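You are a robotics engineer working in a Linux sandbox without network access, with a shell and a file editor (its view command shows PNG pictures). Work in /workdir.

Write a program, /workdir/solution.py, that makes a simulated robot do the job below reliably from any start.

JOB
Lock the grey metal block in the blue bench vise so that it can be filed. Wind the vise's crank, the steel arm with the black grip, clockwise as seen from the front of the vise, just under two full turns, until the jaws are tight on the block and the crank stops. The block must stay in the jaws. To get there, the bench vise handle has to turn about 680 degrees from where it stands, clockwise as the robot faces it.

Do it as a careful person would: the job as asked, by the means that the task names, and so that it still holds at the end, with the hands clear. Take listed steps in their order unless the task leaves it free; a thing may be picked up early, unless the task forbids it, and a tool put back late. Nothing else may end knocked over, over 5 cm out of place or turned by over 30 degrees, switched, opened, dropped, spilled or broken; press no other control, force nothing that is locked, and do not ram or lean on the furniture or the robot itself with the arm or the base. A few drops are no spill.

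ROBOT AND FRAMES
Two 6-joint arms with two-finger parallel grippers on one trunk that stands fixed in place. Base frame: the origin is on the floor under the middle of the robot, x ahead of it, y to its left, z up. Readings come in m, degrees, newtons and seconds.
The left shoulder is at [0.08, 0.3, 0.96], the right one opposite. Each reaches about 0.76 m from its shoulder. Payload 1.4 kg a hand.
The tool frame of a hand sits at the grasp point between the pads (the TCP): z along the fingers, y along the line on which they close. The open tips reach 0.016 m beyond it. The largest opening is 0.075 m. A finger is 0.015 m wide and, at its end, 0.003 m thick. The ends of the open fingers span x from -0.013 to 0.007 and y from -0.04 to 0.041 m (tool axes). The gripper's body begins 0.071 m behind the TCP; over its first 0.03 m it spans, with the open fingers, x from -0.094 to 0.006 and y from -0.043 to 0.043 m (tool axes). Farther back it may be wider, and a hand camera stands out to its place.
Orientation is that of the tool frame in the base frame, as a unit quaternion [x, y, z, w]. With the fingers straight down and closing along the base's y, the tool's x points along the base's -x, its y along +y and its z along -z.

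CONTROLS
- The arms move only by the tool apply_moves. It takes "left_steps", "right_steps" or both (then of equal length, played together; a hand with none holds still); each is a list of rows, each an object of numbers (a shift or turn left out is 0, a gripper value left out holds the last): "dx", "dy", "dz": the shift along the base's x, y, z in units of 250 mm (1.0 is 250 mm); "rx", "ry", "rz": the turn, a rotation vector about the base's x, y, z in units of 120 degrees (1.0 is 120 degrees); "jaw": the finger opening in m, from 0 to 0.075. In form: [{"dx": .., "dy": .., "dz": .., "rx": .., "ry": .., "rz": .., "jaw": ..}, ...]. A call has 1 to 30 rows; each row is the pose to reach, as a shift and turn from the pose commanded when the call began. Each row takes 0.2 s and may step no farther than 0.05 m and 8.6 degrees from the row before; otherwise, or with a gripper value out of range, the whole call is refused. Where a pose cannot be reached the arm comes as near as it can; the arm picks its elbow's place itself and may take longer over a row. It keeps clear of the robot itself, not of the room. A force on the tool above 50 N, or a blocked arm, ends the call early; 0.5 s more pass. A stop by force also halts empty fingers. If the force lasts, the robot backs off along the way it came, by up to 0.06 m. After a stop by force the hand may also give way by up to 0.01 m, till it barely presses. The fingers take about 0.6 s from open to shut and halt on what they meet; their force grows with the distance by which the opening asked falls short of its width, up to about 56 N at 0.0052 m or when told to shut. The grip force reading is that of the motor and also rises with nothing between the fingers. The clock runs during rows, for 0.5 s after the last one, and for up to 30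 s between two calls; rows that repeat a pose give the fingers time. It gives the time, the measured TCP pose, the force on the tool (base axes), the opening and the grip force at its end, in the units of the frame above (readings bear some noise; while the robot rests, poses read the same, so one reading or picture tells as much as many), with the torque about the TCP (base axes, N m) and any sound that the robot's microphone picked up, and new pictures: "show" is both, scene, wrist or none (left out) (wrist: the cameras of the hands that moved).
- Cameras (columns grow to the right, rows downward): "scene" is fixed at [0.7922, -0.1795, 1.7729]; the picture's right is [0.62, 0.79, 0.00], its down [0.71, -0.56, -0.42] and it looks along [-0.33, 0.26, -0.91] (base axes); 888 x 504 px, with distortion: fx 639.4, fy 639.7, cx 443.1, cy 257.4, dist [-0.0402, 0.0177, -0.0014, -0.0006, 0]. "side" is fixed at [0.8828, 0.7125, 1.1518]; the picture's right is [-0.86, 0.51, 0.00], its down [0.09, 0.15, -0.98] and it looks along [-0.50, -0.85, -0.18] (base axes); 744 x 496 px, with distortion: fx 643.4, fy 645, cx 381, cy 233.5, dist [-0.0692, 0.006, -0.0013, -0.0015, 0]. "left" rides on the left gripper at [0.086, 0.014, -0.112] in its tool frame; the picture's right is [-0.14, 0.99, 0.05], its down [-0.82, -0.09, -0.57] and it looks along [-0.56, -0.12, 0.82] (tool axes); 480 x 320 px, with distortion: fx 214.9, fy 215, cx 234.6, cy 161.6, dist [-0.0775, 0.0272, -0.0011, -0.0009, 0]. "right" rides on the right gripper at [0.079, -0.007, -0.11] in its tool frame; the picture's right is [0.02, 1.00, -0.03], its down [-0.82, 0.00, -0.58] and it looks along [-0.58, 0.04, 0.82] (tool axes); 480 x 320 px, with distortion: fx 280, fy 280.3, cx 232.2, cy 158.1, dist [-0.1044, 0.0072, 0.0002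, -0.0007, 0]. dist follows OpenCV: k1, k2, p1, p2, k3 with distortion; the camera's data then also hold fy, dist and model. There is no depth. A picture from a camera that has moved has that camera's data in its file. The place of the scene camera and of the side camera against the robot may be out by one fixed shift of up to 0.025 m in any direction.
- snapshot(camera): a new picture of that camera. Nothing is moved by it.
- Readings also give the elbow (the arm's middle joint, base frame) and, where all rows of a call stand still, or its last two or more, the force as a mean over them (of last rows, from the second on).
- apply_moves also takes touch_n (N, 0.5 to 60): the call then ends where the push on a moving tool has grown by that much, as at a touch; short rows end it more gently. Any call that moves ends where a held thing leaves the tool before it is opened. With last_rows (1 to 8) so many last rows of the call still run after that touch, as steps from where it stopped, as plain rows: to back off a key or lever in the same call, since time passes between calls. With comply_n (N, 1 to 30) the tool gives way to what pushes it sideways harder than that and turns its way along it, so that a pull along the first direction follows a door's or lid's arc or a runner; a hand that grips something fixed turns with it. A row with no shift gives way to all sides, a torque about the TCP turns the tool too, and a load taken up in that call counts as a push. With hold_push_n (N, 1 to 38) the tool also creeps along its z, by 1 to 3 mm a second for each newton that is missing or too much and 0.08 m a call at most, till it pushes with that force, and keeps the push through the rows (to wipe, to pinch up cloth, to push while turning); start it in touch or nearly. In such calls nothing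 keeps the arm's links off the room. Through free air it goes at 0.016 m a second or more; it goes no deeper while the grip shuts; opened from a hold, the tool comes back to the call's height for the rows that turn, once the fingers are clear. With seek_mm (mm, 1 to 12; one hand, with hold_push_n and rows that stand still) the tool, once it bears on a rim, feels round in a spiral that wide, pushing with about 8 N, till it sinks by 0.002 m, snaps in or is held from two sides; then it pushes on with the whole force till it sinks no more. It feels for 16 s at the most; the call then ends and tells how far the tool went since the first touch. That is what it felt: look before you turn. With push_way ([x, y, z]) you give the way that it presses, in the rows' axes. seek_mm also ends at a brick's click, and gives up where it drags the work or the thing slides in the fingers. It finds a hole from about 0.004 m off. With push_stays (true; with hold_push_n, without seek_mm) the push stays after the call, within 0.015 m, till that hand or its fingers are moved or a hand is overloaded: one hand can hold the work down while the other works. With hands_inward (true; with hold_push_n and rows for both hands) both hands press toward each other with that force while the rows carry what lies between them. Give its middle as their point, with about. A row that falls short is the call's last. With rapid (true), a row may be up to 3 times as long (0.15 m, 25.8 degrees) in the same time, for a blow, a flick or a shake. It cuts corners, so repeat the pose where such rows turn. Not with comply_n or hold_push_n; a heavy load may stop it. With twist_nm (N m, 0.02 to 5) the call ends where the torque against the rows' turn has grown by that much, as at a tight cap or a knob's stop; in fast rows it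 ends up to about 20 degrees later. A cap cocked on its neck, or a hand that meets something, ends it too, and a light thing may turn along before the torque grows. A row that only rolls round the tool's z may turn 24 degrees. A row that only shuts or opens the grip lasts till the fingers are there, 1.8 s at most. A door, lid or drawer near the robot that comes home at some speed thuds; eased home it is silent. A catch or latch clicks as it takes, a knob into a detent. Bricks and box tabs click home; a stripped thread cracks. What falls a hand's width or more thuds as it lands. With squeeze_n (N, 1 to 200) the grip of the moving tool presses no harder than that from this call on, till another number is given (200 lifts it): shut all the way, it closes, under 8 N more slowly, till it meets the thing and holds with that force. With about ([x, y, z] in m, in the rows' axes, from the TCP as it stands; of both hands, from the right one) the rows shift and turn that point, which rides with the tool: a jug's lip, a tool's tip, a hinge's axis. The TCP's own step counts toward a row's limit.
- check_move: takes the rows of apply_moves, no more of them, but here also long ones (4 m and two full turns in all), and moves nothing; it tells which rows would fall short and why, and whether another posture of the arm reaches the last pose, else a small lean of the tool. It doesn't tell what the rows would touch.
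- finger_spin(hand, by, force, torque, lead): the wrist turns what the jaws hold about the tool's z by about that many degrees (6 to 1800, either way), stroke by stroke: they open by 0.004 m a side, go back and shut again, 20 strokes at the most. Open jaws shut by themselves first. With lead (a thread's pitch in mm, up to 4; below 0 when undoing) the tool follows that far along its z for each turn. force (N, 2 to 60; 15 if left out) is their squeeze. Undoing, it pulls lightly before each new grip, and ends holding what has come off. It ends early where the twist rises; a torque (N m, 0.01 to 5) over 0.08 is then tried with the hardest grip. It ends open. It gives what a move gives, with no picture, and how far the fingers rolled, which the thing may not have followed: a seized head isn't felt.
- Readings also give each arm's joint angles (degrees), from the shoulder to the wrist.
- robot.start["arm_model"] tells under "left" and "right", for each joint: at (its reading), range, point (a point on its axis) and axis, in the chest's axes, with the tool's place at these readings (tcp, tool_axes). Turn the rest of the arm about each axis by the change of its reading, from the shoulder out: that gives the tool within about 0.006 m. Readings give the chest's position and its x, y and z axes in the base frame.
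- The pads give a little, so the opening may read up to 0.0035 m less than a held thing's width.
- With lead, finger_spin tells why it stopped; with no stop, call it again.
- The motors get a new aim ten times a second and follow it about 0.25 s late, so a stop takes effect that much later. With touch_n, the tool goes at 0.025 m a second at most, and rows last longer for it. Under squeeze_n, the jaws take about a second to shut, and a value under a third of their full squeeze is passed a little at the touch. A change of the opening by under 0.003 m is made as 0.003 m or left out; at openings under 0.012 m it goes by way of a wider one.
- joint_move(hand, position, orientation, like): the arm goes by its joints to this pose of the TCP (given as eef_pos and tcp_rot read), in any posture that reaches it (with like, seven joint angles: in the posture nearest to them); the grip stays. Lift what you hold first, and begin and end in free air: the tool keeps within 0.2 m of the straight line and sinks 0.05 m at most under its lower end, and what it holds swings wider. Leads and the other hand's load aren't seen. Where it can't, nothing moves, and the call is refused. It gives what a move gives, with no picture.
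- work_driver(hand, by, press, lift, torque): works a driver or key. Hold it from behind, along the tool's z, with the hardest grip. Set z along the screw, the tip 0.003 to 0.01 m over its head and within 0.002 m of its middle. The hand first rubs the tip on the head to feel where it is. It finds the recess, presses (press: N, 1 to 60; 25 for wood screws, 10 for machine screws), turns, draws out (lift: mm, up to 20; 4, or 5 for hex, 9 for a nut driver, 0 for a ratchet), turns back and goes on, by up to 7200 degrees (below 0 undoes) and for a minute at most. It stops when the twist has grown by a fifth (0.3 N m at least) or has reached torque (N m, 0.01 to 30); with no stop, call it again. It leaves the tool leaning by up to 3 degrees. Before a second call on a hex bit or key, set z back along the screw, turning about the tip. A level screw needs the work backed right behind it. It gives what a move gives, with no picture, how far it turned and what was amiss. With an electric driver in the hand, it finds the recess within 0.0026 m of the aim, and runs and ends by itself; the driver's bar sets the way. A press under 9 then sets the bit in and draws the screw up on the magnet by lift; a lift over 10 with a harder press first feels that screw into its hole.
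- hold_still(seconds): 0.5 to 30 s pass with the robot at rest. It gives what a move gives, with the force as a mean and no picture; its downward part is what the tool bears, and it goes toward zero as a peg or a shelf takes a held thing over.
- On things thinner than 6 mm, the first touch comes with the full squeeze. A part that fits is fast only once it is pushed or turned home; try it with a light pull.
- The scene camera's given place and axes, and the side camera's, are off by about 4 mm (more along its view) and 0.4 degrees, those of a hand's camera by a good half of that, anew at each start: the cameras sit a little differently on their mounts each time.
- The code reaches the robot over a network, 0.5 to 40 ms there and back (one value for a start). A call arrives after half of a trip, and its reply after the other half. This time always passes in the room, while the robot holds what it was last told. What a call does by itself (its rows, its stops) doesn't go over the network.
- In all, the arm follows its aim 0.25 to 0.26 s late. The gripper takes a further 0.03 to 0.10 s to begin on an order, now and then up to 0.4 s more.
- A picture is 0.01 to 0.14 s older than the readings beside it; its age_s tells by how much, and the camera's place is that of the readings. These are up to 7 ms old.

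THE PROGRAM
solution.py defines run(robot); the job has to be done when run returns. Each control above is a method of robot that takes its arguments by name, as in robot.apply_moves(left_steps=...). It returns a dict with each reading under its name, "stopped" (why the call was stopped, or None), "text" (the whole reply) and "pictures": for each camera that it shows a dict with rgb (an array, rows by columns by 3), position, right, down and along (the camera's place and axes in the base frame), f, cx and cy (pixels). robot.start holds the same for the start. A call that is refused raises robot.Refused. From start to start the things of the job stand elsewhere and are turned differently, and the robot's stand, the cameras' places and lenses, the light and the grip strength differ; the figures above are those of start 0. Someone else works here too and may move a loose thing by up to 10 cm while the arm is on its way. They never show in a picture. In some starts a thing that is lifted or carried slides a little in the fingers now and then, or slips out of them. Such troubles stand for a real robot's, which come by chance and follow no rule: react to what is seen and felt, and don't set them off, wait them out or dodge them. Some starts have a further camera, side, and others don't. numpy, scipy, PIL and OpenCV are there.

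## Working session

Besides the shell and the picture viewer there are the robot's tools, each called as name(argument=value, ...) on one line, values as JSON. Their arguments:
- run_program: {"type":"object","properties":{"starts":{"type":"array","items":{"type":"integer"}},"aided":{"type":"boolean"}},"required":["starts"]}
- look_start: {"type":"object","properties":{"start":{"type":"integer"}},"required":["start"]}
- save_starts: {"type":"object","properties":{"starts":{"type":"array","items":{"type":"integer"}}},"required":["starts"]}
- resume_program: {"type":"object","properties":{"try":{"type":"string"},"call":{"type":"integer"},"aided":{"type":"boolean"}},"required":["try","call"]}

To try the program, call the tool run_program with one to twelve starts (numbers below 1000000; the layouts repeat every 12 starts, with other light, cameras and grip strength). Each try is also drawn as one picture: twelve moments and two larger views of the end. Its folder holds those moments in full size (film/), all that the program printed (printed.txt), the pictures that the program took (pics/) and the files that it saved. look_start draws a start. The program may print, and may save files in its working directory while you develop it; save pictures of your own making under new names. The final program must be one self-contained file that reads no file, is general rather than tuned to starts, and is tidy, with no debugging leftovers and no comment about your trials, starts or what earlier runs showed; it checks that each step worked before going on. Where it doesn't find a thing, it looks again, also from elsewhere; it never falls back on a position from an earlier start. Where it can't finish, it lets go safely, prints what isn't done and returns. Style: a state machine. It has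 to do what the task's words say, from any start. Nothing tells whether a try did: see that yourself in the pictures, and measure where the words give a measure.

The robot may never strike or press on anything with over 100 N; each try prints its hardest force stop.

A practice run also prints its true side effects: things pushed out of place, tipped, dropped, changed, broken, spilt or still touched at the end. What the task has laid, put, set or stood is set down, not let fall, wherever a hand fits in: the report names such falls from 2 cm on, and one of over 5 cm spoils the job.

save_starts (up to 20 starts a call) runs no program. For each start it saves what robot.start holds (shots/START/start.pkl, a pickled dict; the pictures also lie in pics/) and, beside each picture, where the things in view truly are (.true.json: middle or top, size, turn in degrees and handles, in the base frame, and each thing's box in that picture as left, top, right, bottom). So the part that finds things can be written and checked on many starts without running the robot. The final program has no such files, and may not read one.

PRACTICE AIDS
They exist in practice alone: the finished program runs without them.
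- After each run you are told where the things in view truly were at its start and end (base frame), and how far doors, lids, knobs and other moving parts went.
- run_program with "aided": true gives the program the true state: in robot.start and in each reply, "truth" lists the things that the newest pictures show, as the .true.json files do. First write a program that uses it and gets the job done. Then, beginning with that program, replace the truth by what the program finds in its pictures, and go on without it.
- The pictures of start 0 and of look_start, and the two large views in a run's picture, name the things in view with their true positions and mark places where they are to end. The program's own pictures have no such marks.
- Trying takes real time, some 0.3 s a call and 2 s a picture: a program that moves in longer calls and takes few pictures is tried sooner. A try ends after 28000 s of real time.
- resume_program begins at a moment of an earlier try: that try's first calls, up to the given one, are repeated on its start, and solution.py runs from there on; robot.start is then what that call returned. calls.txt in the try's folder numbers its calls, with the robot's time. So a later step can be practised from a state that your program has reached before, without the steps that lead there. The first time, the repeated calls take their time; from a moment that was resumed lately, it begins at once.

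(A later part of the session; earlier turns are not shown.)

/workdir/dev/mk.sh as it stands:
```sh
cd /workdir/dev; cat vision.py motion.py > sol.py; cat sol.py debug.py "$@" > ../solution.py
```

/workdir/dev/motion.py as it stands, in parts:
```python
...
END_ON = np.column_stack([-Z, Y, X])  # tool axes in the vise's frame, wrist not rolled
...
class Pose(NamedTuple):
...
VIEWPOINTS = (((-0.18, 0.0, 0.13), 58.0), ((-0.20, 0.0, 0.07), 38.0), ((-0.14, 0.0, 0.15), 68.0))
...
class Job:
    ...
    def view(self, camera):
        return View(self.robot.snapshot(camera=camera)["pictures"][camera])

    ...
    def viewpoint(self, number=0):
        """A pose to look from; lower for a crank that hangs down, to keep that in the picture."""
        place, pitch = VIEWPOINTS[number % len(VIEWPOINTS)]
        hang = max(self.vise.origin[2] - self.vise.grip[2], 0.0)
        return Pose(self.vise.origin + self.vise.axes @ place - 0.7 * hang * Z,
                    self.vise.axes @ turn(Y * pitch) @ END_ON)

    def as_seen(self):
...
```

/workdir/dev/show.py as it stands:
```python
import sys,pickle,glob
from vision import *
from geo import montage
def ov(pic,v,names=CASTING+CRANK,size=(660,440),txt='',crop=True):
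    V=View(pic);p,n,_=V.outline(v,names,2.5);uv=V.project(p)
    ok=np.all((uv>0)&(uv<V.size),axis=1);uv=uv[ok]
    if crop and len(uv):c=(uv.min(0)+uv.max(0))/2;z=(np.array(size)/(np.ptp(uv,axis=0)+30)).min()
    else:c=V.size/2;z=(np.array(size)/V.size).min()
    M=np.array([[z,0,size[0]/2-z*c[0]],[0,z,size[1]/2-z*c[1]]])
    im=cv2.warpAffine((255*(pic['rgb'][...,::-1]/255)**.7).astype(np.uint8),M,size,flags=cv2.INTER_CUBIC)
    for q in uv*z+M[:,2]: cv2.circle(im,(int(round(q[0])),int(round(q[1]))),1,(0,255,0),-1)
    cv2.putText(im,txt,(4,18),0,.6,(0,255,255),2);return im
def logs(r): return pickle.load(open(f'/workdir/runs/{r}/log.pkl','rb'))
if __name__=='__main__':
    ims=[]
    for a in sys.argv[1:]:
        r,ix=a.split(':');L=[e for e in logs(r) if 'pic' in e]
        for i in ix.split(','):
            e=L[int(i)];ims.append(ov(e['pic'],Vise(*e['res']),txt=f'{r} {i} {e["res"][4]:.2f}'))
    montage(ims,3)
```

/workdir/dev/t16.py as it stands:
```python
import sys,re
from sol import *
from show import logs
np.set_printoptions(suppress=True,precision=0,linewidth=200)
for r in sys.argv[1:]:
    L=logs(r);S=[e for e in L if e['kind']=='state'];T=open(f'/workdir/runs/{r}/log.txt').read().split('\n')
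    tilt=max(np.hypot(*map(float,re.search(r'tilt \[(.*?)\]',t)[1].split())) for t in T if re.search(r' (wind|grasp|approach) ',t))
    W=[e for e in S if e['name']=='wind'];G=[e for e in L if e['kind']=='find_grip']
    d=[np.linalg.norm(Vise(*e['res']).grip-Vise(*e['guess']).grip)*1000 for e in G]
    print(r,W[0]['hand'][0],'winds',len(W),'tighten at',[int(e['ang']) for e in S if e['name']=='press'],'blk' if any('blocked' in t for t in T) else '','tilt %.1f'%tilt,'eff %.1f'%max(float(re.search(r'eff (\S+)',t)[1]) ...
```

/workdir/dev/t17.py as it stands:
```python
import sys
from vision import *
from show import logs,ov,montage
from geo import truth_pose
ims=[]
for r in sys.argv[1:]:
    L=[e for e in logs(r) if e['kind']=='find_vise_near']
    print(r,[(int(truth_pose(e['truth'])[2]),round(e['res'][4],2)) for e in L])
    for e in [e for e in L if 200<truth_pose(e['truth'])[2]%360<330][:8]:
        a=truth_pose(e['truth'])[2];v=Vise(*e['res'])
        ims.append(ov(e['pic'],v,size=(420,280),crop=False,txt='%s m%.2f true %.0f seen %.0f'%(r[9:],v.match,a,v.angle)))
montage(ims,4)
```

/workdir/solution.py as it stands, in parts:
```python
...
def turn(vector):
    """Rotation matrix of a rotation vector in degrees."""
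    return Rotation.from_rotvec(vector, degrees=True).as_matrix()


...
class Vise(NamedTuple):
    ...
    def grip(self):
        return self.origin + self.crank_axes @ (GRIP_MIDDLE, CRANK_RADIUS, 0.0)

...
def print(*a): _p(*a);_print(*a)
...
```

View /workdir/m.png

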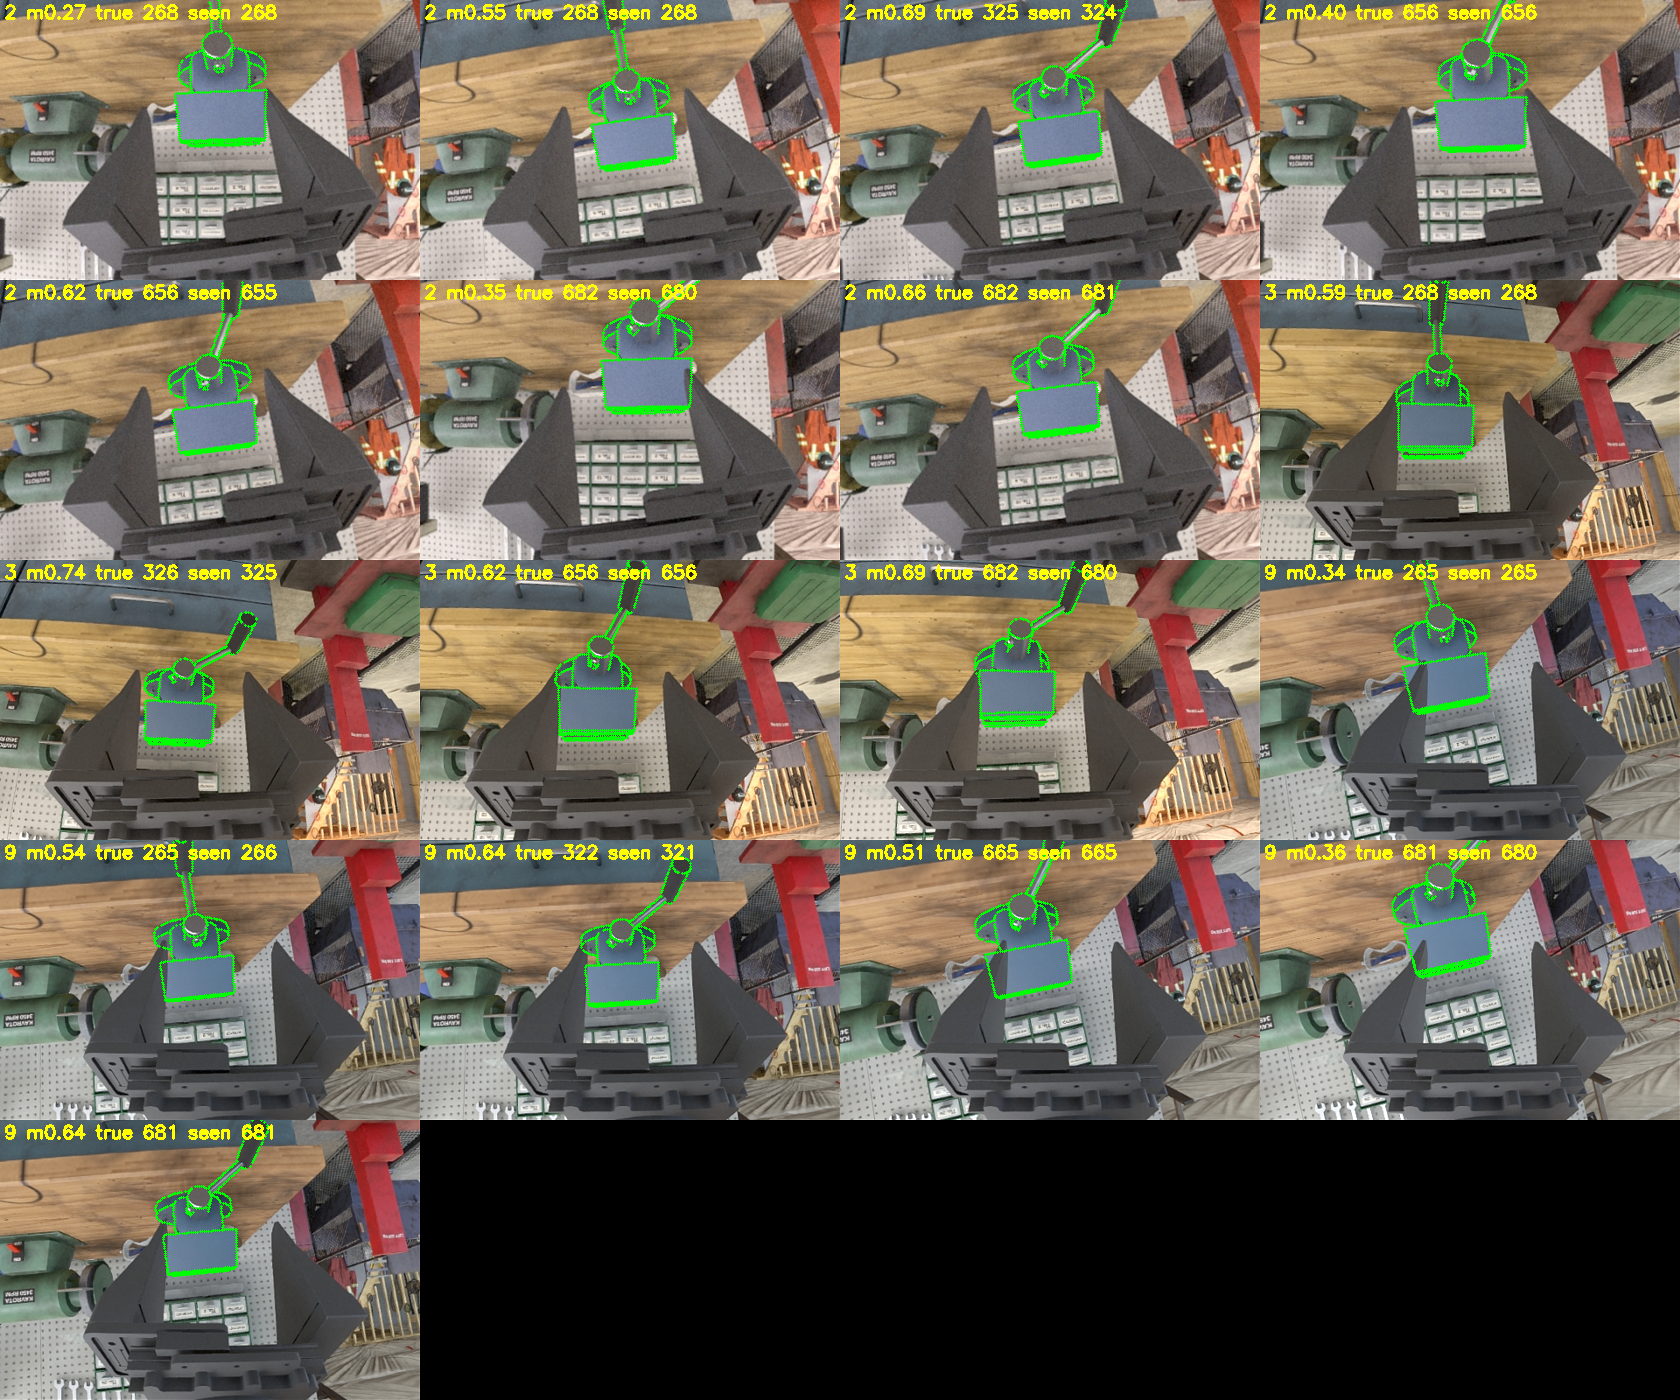

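```bash
cd /workdir/dev && python3 - <<'E'
s=open('motion.py').read()
old='''        """A pose to look from; lower for a crank that hangs down, to keep that in the picture."""
        place, pitch = VIEWPOINTS[number % len(VIEWPOINTS)]
        hang = max(self.vise.origin[2] - self.vise.grip[2], 0.0)
        return Pose(self.vise.origin + self.vise.axes @ place - 0.7 * hang * Z,
                    self.vise.axes @ turn(Y * pitch) @ END_ON)
'''
new='''        """A pose to look from; lower and steeper for a crank that hangs, to keep that in view."""
        place, pitch = VIEWPOINTS[number % len(VIEWPOINTS)]
        hang = max(-np.sin(np.radians(self.vise.angle)), 0.0)
        return Pose(self.vise.origin + self.vise.axes @ place - 0.06 * hang * Z,
                    self.vise.axes @ turn(Y * (pitch + 9.0 * hang)) @ END_ON)
'''
assert old in s
open('motion.py','w').write(s.replace(old,new))
E
sh mk.sh exp_slips.py && python3 -c "import ast;ast.parse(open('/workdir/solution.py').read());print('ok')"
```

```text
ok
```

run_program(starts=[2,3,9,5], aided=true)

```text
start 2: the program ran to its end; ended at 297 s after 219 calls; force stops 0; side effects: none; picture: runs/023_start2/film.png
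truly, at the start (base frame, m): bench vise handle middle [0.609, 0.029, 0.948], turned to -180.0 degrees (shut -4620.0, open 2880.0); aluminium block middle [0.74, -0.017, 0.998], turned -94.0 degrees; bench vise jaw middle [0.728, -0.016, 0.966], slid to -0.003 (shut -0.077, open 0.048)
truly, at the end (base frame, m): bench vise handle middle [0.619, 0.02, 0.925], turned to 501.6 degrees (shut -4620.0, open 2880.0); aluminium block middle [0.744, -0.017, 0.998], turned -94.0 degrees
truly, parts that move: bench vise handle turns from -4620 (shut) to 2880 (open) degrees: -180 at the start, -180.8 to 501.6 on the way, 501.6 at the end; bench vise jaw slides from -77 (shut) to 48 (open) mm: -3 at the start, -3 to 8.4 on the way, 8.4 at the end; machine bench spark plug drawer slides from 0 (shut) to 368 (open) mm: 0 at the start, 0 to 0 on the way, 0 at the end; machine bench socket drawer slides from 0 (shut) to 368 (open) mm: 0 at the start, 0 to 0 on the way, 0 at the end
FAULT slips
Trying again, as the grip has left the fingers.
Trying again, as the grip has left the fingers.
Trying again, as the pads did not line up with the grip.
Trying again, as the pads did not line up with the grip.
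Trying again, as the grip has left the fingers.
Trying again, as the grip has left the fingers.
Trying again, as the grip has left the fingers.
The crank stands at its stop, after 683 degrees.
Done: the block is locked in the jaws.

start 3: the program ran to its end; ended at 237 s after 175 calls; force stops 0; side effects: none; picture: runs/023_start3/film.png
truly, at the start (base frame, m): bench vise handle middle [0.606, -0.085, 0.958], turned to -180.0 degrees (shut -4620.0, open 2880.0); aluminium block middle [0.736, -0.136, 1.008], turned -96.0 degrees; bench vise jaw middle [0.724, -0.135, 0.976], slid to -0.003 (shut -0.077, open 0.048)
truly, at the end (base frame, m): bench vise handle middle [0.617, -0.094, 0.935], turned to 501.5 degrees (shut -4620.0, open 2880.0); aluminium block middle [0.739, -0.137, 1.008], turned -96.0 degrees; lift table pump handle middle [0.281, 0.741, 0.795], turned to 0.0 degrees (shut 0.0, open 40.0); bench vise jaw middle [0.736, -0.136, 0.976], slid to 0.0084 (shut -0.077, open 0.048); lift table release knob middle [0.432, 0.661, 0.586], turned to 0.0 degrees (shut 0.0, open 90.0)
truly, parts that move: bench vise handle turns from -4620 (shut) to 2880 (open) degrees: -180 at the start, -180 to 501.5 on the way, 501.5 at the end; bench vise jaw slides from -77 (shut) to 48 (open) mm: -3 at the start, -3 to 8.4 on the way, 8.4 at the end; lift table pump handle turns from 0 (shut) to 40 (open) degrees: 0 at the start, 0 to 0 on the way, 0 at the end; lift table release knob turns from 0 (shut) to 90 (open) degrees: 0 at the start, 0 to 0 on the way, 0 at the end; machine bench spark plug drawer slides from 0 (shut) to 368 (open) mm: 0 at the start, 0 to 0 on the way, 0 at the end; machine bench socket drawer slides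 from 0 (shut) to 368 (open) mm: 0 at the start, 0 to 0 on the way, 0 at the end
FAULT slips
Trying again, as the grip has left the fingers.
Trying again, as the grip has left the fingers.
Trying again, as the grip has left the fingers.
Trying again, as the grip has left the fingers.
Trying again, as the grip has left the fingers.
The crank stands at its stop, after 681 degrees.
Done: the block is locked in the jaws.

start 9: the program ran to its end; ended at 251 s after 178 calls; force stops 0; side effects: none; picture: runs/023_start9/film.png
truly, at the start (base frame, m): bench vise handle middle [0.639, 0.0, 0.954], turned to -180.0 degrees (shut -4620.0, open 2880.0); aluminium block middle [0.769, -0.051, 1.004], turned -96.0 degrees; bench vise jaw middle [0.757, -0.05, 0.972], slid to -0.003 (shut -0.077, open 0.048)
truly, at the end (base frame, m): bench vise handle middle [0.649, -0.009, 0.931], turned to 501.3 degrees (shut -4620.0, open 2880.0); aluminium block middle [0.772, -0.052, 1.004], turned -96.0 degrees; lift table pump handle middle [0.312, 0.825, 0.791], turned to 0.0 degrees (shut 0.0, open 40.0)
truly, parts that move: bench vise handle turns from -4620 (shut) to 2880 (open) degrees: -180 at the start, -180 to 501.4 on the way, 501.3 at the end; bench vise jaw slides from -77 (shut) to 48 (open) mm: -3 at the start, -3 to 8.4 on the way, 8.4 at the end; lift table pump handle turns from 0 (shut) to 40 (open) degrees: 0 at the start, 0 to 0 on the way, 0 at the end; machine bench spark plug drawer slides from 0 (shut) to 368 (open) mm: 0 at the start, 0 to 0 on the way, 0 at the end; machine bench socket drawer slides from 0 (shut) to 368 (open) mm: 0 at the start, 0 to 0 on the way, 0 at the end
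FAULT slips
    !! apply_moves ["right hand out of reach, approached as far as the arm can: row 1 (row 1: the arm can't take that pose from this posture; short by 0.0 m and 3.0 degrees)"]
Trying again, as the grip has left the fingers.
Trying again, as the grip has left the fingers.
Trying again, as the grip has left the fingers.
Trying again, as the grip has left the fingers.
Trying again, as the grip has left the fingers.
The crank stands at its stop, after 684 degrees.
Done: the block is locked in the jaws.

start 5: the program ran to its end; ended at 326 s after 248 calls; force stops 0; side effects: none; picture: runs/023_start5/film.png
truly, at the start (base frame, m): bench vise handle middle [0.612, -0.004, 0.945], turned to -180.0 degrees (shut -4620.0, open 2880.0); aluminium block middle [0.742, -0.056, 0.995], turned -96.0 degrees; bench vise jaw middle [0.73, -0.055, 0.963], slid to -0.003 (shut -0.077, open 0.048)
truly, at the end (base frame, m): bench vise handle middle [0.622, -0.014, 0.922], turned to 501.4 degrees (shut -4620.0, open 2880.0); aluminium block middle [0.745, -0.057, 0.995], turned -96.0 degrees; bench vise jaw middle [0.741, -0.056, 0.963], slid to 0.0084 (shut -0.077, open 0.048)
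truly, parts that move: bench vise handle turns from -4620 (shut) to 2880 (open) degrees: -180 at the start, -180.1 to 501.4 on the way, 501.4 at the end; bench vise jaw slides from -77 (shut) to 48 (open) mm: -3 at the start, -3 to 8.4 on the way, 8.4 at the end; machine bench spark plug drawer slides from 0 (shut) to 368 (open) mm: 0 at the start, 0 to 0 on the way, 0 at the end; machine bench socket drawer slides from 0 (shut) to 368 (open) mm: 0 at the start, 0 to 0 on the way, 0 at the end
FAULT slips
Trying again, as the grip has left the fingers.
Trying again, as the grip has left the fingers.
Trying again, as the grip has left the fingers.
Trying again, as the grip has left the fingers.
Trying again, as the grip has left the fingers.
Trying again, as the pads did not line up with the grip.
Trying again, as the pads did not line up with the grip.
Trying again, as the pads did not line up with the grip.
The crank stands at its stop, after 681 degrees.
Done: the block is locked in the jaws.
```

```bash
cd /workdir/dev && cat debug.py && python3 t16.py 023_start2 023_start3 023_start9 023_start5 && python3 t17.py 023_start2 023_start3 023_start9 023_start5
```

```text
import pickle as _pk
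np.set_printoptions(suppress=True,precision=1,linewidth=220)
_LOG=[];_OUT=[]
_print=print
def _p(*a): _OUT.append(' '.join(map(str,a)))
def print(*a): _p(*a);_print(*a)
def _wrapview(name):
    f=getattr(View,name)
    def g(self,*a,**k):
        r=f(self,*a,**k)
        _LOG.append(dict(kind=name,pic=self.picture,guess=tuple(a[0]) if a and isinstance(a[0],Vise) else None,res=r and tuple(r),tcp=tuple(_J.arm.pose),truth=_R.truth,hand=_J.arm.hand))
        if r is None: _p('   ',name,None)
        elif a and isinstance(a[0],Vise):
            p=_J.arm.pose
            _p('   ',name,'match %.2f crank %.2f'%(r.match,self.rated(r,CRANK).match),'dgrip',(r.grip-a[0].grip)*1000,'drot',turn_between(a[0].axes,r.axes),'ang %.1f'%r.angle,'in tool',(r.grip-p.position)@p.axes*1000)
        else: _p('   ',name,r.origin*1000,'%.2f'%r.match)
        return r
    setattr(View,name,g)
for _n in('find_vise','find_vise_near','find_grip'):_wrapview(_n)
class _Spy:
    def __init__(s,r): s.r=r;s.start=r.start;s.Refused=r.Refused;s.truth=r.start.get('truth');s.t=0
    def __getattr__(s,n):
        def f(**k):
            r=getattr(s.r,n)(**k);s.truth=r.get('truth',s.truth);s.t=r.get('t',s.t)
            x=[x for x in r['text'].split('\n') if not x.startswith(('left_','right_','left joints','right joints','chest','t:','taken','stops so'))]
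            if x:(_p if 'blocked' in x[0] and _J.turned>660 else print)('    !!',n,x)
            if n=='snapshot' and k['camera'] in('scene','side'):_LOG.append(dict(kind='fixed',picture=r['pictures'][k['camera']],truth=s.truth))
            return r
        return f
def _wrapstate(name):
    f=getattr(Job,name)
    def g(self,*args):
        n=f(self,*args)
        now=[round(t['now']+180,1) for t in (_R.truth or []) if t['name']=='bench vise handle']
        if self.vise is not None:
            B=self.vise.crank_axes;a=self.arm
            _LOG.append(dict(kind='state',name=name,now=now,ang=self.vise.angle,B=B,aim=tuple(a.aim),pose=tuple(a.pose),F=a._reading('contact_force'),T=a._reading('torque'),q=a.joints,hand=a.hand,op=a.opening))
            _p('%5.1f %-9s %s ang %.1f'%(_R.t,name+''.join('%.0f'%x for x in args),a.hand[0],self.vise.angle),now,'err',(a.pose.position-a.aim.position)@B*1000,'rot',turn_between(a.aim.axes,a.pose.axes)@B,'F',a._reading('contact_force')@B,'op %.1f eff %.1f'%(a.opening*1000,self.effort),'tilt',np.degrees(np.cross(self.lean@self.vise.axes[:,0],a.pose.axes[:,2]))@B[:,1:],'O',self.vise.origin*1000 if name not in('wind','press') else a._reading('joint angles')[3:])
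        return n
    setattr(Job,name,g)
for _s in State:
    if _s.name not in('DONE',):_wrapstate(_s.name.lower())
_wrapstate('press');_wrapstate('open_hand')
def _main(): _J.run()
def run(robot):
    global _J,_R
    _R=_Spy(robot);_J=Job(_R)
    _LOG.append(dict(kind='start',start={k:v for k,v in robot.start.items() if k!='pictures'}))
    try:_main()
    finally:_pk.dump(_LOG,open('log.pkl','wb'));open('log.txt','w').write('\n'.join(_OUT)+'\n')
023_start2 l winds 32 tighten at [681, 681, 682, 684, 685]  tilt 2.5 eff 0.7 q6 91 grip [17.  5.  1. 23. 19.  5.  4. 19.  7. 12. 12.  7. 29. 12. 10. 10.  5. 26. 19.  6. 23.  7.  1.  8.  1. 25. 10.  1.  6.  2. 28. 19. 10.  8.] min 0.68 vise [0.66, 0.66, 0.6, 0.27, 0.56, 0.51, 0.53, 0.59, 0.67, 0.54, 0.58, 0.67]
023_start3 r winds 31 tighten at [680, 682, 684, 686] blk tilt 2.7 eff 0.7 q6 95 grip [17. 10.  1. 13. 10.  1.  8.  2. 21. 14.  2.  3. 12.  9.  2. 13.  2. 12. 10.  2.  9.  1. 17. 12.  7.  4.] min 0.63 vise [0.67, 0.67, 0.67, 0.61, 0.7, 0.62, 0.62, 0.68, 0.64]
023_start9 r winds 32 tighten at [678, 680, 682, 684] blk tilt 1.9 eff 1.4 q6 96 grip [12.  5. 11.  8.  3.  9.  4. 18. 10.  3.  9.  4. 18.  3. 14. 11.  3. 11.  5.  5. 10.  9.  3.] min 0.66 vise [0.68, 0.68, 0.62, 0.4, 0.4, 0.56, 0.62, 0.57, 0.57, 0.41, 0.68, 0.65]
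023_start5 r winds 30 tighten at [679, 681, 682, 684] blk tilt 2.4 eff 0.4 q6 96 grip [24. 12.  2. 19. 11.  2.  7.  1. 27. 18.  4. 12. 14.  4. 11.  3.  9.  1. 17. 12.  3.  2.  9.  2. 14.  8.  9.  2.  7. 19. 13. 10. 13. 10. 16. 10.  9.  3.  8. 17. 11.  4.] min 0.52 vise [0.75, 0.63, 0.58, 0.47, 0.65, 0.43, 0.56, 0.57, 0.64, 0.58, 0.54, 0.58, 0.74]
023_start2 [(0, 0.66), (81, 0.6), (267, 0.27), (267, 0.56), (267, 0.51), (267, 0.53), (323, 0.59), (473, 0.67), (656, 0.54), (681, 0.58)]
023_start3 [(0, 0.67), (75, 0.67), (271, 0.61), (327, 0.7), (482, 0.62), (666, 0.62), (681, 0.68)]
023_start9 [(0, 0.68), (81, 0.62), (263, 0.4), (263, 0.4), (263, 0.56), (318, 0.62), (475, 0.57), (662, 0.57), (681, 0.41), (681, 0.68)]
023_start5 [(0, 0.63), (74, 0.58), (271, 0.47), (331, 0.65), (487, 0.43), (487, 0.56), (663, 0.57), (663, 0.64), (663, 0.58), (663, 0.54), (681, 0.58)]
```

```bash
cd /workdir && grep -v " wind " runs/023_start5/log.txt | tail -60 | cut -c1-260
```

```text
Trying again, as the grip has left the fingers.
206.1 open_hand r ang 632.1 [663.3] err [ 1.  -5.   0.3] rot [-0.  -0.4 -0.4] F [-1.1 -1.2 -2.3] op 75.0 eff 0.0 tilt [-0.4 -0.4] O [672.6 -43.1 944.1]
207.9 recover   r ang 632.1 [663.3] err [ 2.2  9.2 -1.8] rot [-1.3 -0.4  0.9] F [2.3 3.1 2.2] op 75.0 eff 0.0 tilt [-0.3  0.8] O [672.6 -43.1 944.1]
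    find_vise_near match 0.57 crank 0.61 dgrip [-3.7 34.4 16.1] drot [-0.3  0.9 -0.4] ang 662.8 in tool [ 31.   -0.7 169.7]
211.4 inspect   r ang 662.8 [663.3] err [ 1.3  7.3 -2.3] rot [-0.5  0.5  0.3] F [1.8 0.6 1.4] op 75.0 eff 0.0 tilt [13.3 45.9] O [663.5 -52.3 946.1]
    find_grip match 0.55 crank 0.57 dgrip [12.5  6.3 -0.4] drot [-0.1 -1.9  2. ] ang 662.8 in tool [ 1.6  7.5 83.4]
217.4 approach  r ang 662.8 [663.3] err [-0.1 -2.1 -0.4] rot [0.1 0.  0.6] F [-2.8 -4.6 -2. ] op 75.0 eff 0.0 tilt [0.  0.6] O [675.5 -45.2 946.2]
    find_grip match 0.62 crank 0.62 dgrip [-0.8 -8.   1.6] drot [-0.2 -1.1  1.3] ang 662.8 in tool [-11.4  -5.    3.9]
    find_grip match 0.71 crank 0.71 dgrip [-5.   4.8 -5.9] drot [ 0.2 -0.4  1.1] ang 662.8 in tool [ 6.  -1.9 -3.8]
    find_grip match 0.67 crank 0.67 dgrip [ 0.3 -0.4  1.8] drot [0.4 1.2 2. ] ang 662.8 in tool [-8.5  1.4  3.2]
    find_grip match 0.62 crank 0.62 dgrip [ 3.9 -3.   4.4] drot [-0.2 -1.2  0.8] ang 662.8 in tool [-10.6   1.2   6.7]
Trying again, as the pads did not line up with the grip.
229.9 grasp     r ang 662.8 [663.3] err [-1.6  7.2 -4.6] rot [-0.2  0.1  0.2] F [2.8 3.8 0. ] op 75.0 eff 0.0 tilt [0.1 0.2] O [674.3 -52.  948.2]
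231.6 open_hand r ang 662.8 [663.3] err [-1.6  7.4 -4.7] rot [-0.1  0.2  0.2] F [2.2 3.2 0.2] op 75.0 eff 0.0 tilt [0.2 0.2] O [674.3 -52.  948.2]
233.3 recover   r ang 662.8 [663.3] err [ 0.6  5.3 -7. ] rot [-1.2  0.2  0.7] F [5.3 6.3 1.1] op 75.0 eff 0.0 tilt [0.2 0.6] O [674.3 -52.  948.2]
    find_vise_near match 0.64 crank 0.65 dgrip [-6.1 -1.7 -1.4] drot [-0.9 -0.9 -0.2] ang 662.9 in tool [ -7.7  29.9 193.7]
236.5 inspect   r ang 662.9 [663.3] err [ 0.2 -0.2 -0.1] rot [-0.2  0.2 -0.2] F [-2.3  0.1 -2.1] op 75.0 eff 0.0 tilt [21.5 43.6] O [665.6 -51.6 944.9]
    find_grip match 0.61 crank 0.61 dgrip [18.8  2.8  3.9] drot [0.4 1.3 1.9] ang 662.9 in tool [-4.5  8.  89.4]
242.9 approach  r ang 662.9 [663.3] err [ 0.1 -3.6 -0.1] rot [0.2 0.1 0.2] F [-2.2 -2.6 -2.5] op 75.0 eff 0.0 tilt [0.1 0.2] O [684.  -47.6 949.5]
    find_grip match 0.74 crank 0.74 dgrip [-11.8  -4.4  -2.4] drot [-0.7 -3.9  0.3] ang 662.9 in tool [-6.6 -5.2 -9.1]
    find_grip match 0.68 crank 0.68 dgrip [-4.6  6.4 -5.6] drot [0.4 0.5 1.4] ang 662.9 in tool [ 5.7 -2.2 -3.4]
    find_grip match 0.67 crank 0.67 dgrip [ 7.  -5.4  9.2] drot [-0.3 -1.9  1.3] ang 662.9 in tool [-13.6   1.    9.4]
    find_grip match 0.66 crank 0.66 dgrip [-4.7  2.8 -8.5] drot [0.2 0.5 1.3] ang 662.9 in tool [ 5.4 -2.5 -3.1]
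Trying again, as the pads did not line up with the grip.
254.9 grasp     r ang 662.9 [663.3] err [-3.4  9.2 -7. ] rot [-0.3  0.5  0.3] F [-0.   3.  -1.8] op 75.0 eff 0.0 tilt [0.5 0.3] O [670.3 -49.2 941.8]
256.5 open_hand r ang 662.9 [663.3] err [-3.4  9.2 -7. ] rot [-0.3  0.5  0.3] F [-0.1  2.8 -0.9] op 75.0 eff 0.0 tilt [0.5 0.3] O [670.3 -49.2 941.8]
258.3 recover   r ang 662.9 [663.3] err [ 0.7  5.9 -5.7] rot [-0.8  0.3  0.6] F [4.4 6.4 0.7] op 75.0 eff 0.0 tilt [0.3 0.5] O [670.3 -49.2 941.8]
    find_vise_near match 0.58 crank 0.67 dgrip [-1.6  0.4  4.1] drot [ 1.3 -1.   0.4] ang 662.9 in tool [-21.8  39.1 163.5]
260.9 inspect   r ang 662.9 [663.3] err [ 0.  -2.3  2.5] rot [ 0.4 -0.3 -0.7] F [-3.3 -0.2 -4.2] op 75.0 eff 0.0 tilt [19.2 34.4] O [667.3 -52.3 942.9]
    find_grip match 0.60 crank 0.62 dgrip [14.3  4.9  4. ] drot [0.5 2.  1.3] ang 662.9 in tool [-5.9  9.9 86.4]
266.3 approach  r ang 662.9 [663.3] err [-0.5 -2.1 -1.1] rot [-0.3 -0.   0.5] F [-1.6 -3.5 -1. ] op 75.0 eff 0.0 tilt [-0.   0.5] O [681.2 -46.4 947. ]
    find_grip match 0.71 crank 0.71 dgrip [-6.4 -7.   1.7] drot [ 0.1 -0.5  1.6] ang 662.9 in tool [-11.5  -7.   -3.3]
    find_grip match 0.63 crank 0.63 dgrip [-5.   5.5 -4.8] drot [ 0.1 -1.   0.3] ang 662.9 in tool [ 3.6  1.1 -2.9]
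    find_grip match 0.70 crank 0.70 dgrip [ 1.8 -0.1  1.8] drot [0.5 2.4 1.9] ang 662.9 in tool [-9.7  4.4  4.9]
    find_grip match 0.65 crank 0.65 dgrip [ 4.2 -4.6  5.3] drot [-0.1 -1.1  0.7] ang 662.9 in tool [-10.6  -0.4   6.6]
Trying again, as the pads did not line up with the grip.
279.3 grasp     r ang 662.9 [663.3] err [-2.9  8.4 -8.8] rot [-0.6  0.3  0.7] F [-1.2  2.9 -2. ] op 75.0 eff 0.0 tilt [0.3 0.7] O [676.1 -52.8 951.1]
280.9 open_hand r ang 662.9 [663.3] err [-2.9  8.5 -8.8] rot [-0.6  0.3  0.7] F [-0.7  1.5 -1.2] op 75.0 eff 0.0 tilt [0.3 0.7] O [676.1 -52.8 951.1]
282.7 recover   r ang 662.9 [663.3] err [ 1.2  6.7 -5.9] rot [-1.   0.2  0.8] F [2.4 4.3 0.7] op 75.0 eff 0.0 tilt [0.2 0.8] O [676.1 -52.8 951.1]
    find_vise_near match 0.54 crank 0.54 dgrip [-18.3  -0.   -7. ] drot [-0.5  2.1 -0.1] ang 663.0 in tool [ 49.6   7.3 180.9]
286.4 inspect   r ang 663.0 [663.3] err [ 0.   7.1 -3.7] rot [-0.7  0.4  0.4] F [-0.6  1.5 -1.7] op 75.0 eff 0.0 tilt [12.8 44.7] O [663.9 -52.3 946.5]
    find_grip match 0.52 crank 0.57 dgrip [16.2  4.3  1.7] drot [ 0.1 -0.6  2.9] ang 663.0 in tool [-0.7  7.9 87.2]
292.7 approach  r ang 663.0 [663.3] err [-0.1 -2.  -0.6] rot [-0.1  0.   0.3] F [-1.1 -2.1 -1.9] op 75.0 eff 0.0 tilt [0.  0.3] O [679.7 -47.  949. ]
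    find_grip match 0.68 crank 0.68 dgrip [-9.4 -3.  -5.7] drot [-0.6 -2.7  0.3] ang 663.0 in tool [-2.7 -7.3 -6.4]
    find_grip match 0.63 crank 0.63 dgrip [1.4 0.9 3.8] drot [ 0.1 -0.3  1.7] ang 663.0 in tool [-4.8  1.3  2.5]
301.1 grasp     r ang 662.8 [662.2] err [-0.2  5.9 -2. ] rot [-0.1 -0.1  0.6] F [2.3 2.9 2.5] op 22.4 eff 0.0 tilt [-0.1  0.6] O [672.  -49.7 946.7]
306.0 press5    r ang 679.6 [679.5] err [  3.6  29.3 -81.1] rot [-15.2   9.9   2.8] F [-3.4 -2.3 -9.8] op 22.4 eff 0.4 tilt [-0.1  1.2] O [ 89.8 -51.3 138.3  65.9]
307.7 press10   r ang 681.3 [679.6] err [  16.7   49.1 -134.9] rot [-22.7  17.2   2.9] F [ -5.6  -5.1 -13.9] op 22.2 eff 0.4 tilt [-0.7  1.4] O [ 90.4 -52.3 137.7  67.4]
309.5 press15   r ang 682.4 [680.5] err [  35.    72.8 -182.2] rot [-29.8  24.7   3.1] F [ -1.1   0.1 -16.6] op 22.1 eff 0.4 tilt [-1.3  1.6] O [ 90.6 -52.9 137.4  69.2]
    !! apply_moves ['stopped in row 5 (right hand): the arm was blocked (hand on something outside); the commanded pose is now the measured one']
311.5 press20   r ang 684.7 [681.4] err [0. 0. 0.] rot [0. 0. 0.] F [-4.9 -6.6 -3.4] op 22.2 eff 0.4 tilt [-0.6  2.3] O [ 91.  -52.1 136.6  69.7]
311.5 tighten   r ang 681.2 [681.4] err [0. 0. 0.] rot [0. 0. 0.] F [-4.9 -6.4 -3.8] op 22.2 eff 0.4 tilt [-0.7  2.3] O [672.3 -49.7 946.7]
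313.7 open_hand r ang 681.1 [681.4] err [-1.4  0.4  2.1] rot [ 1.2 -0.2 -0.4] F [-1.2 -0.  -0.7] op 74.6 eff 0.4 tilt [-1.  2.] O [672.3 -49.7 946.7]
315.5 let_go    r ang 681.1 [681.4] err [0.4 4.8 2. ] rot [ 1.1 -0.5 -0.3] F [3.7 6.3 0.5] op 74.6 eff 0.4 tilt [-1.2  2. ] O [672.3 -49.7 946.7]
    find_vise_near match 0.58 crank 0.64 dgrip [-8.3 -3.1  0.3] drot [-0.1 -0.  -0.2] ang 680.6 in tool [ 44.3  22.2 179.2]
The crank stands at its stop, after 681 degrees.
319.4 check_crank r ang 680.6 [681.4] err [-0.   6.2 -3.3] rot [-0.1  0.3  0.5] F [9.8 2.9 8.8] op 74.6 eff 0.4 tilt [24.7 38.7] O [664.  -52.3 947.2]
    find_vise [668.6 -56.9 937.4] 0.74
Done: the block is locked in the jaws.
325.8 check_block r ang 680.6 [681.4] err [ 1.  -5.   3.8] rot [-0.3 -0.5 -0.5] F [ 0.8 -0.2  1.9] op 74.6 eff 0.4 tilt [44.5 35.7] O [664.  -52.3 947.2]
```

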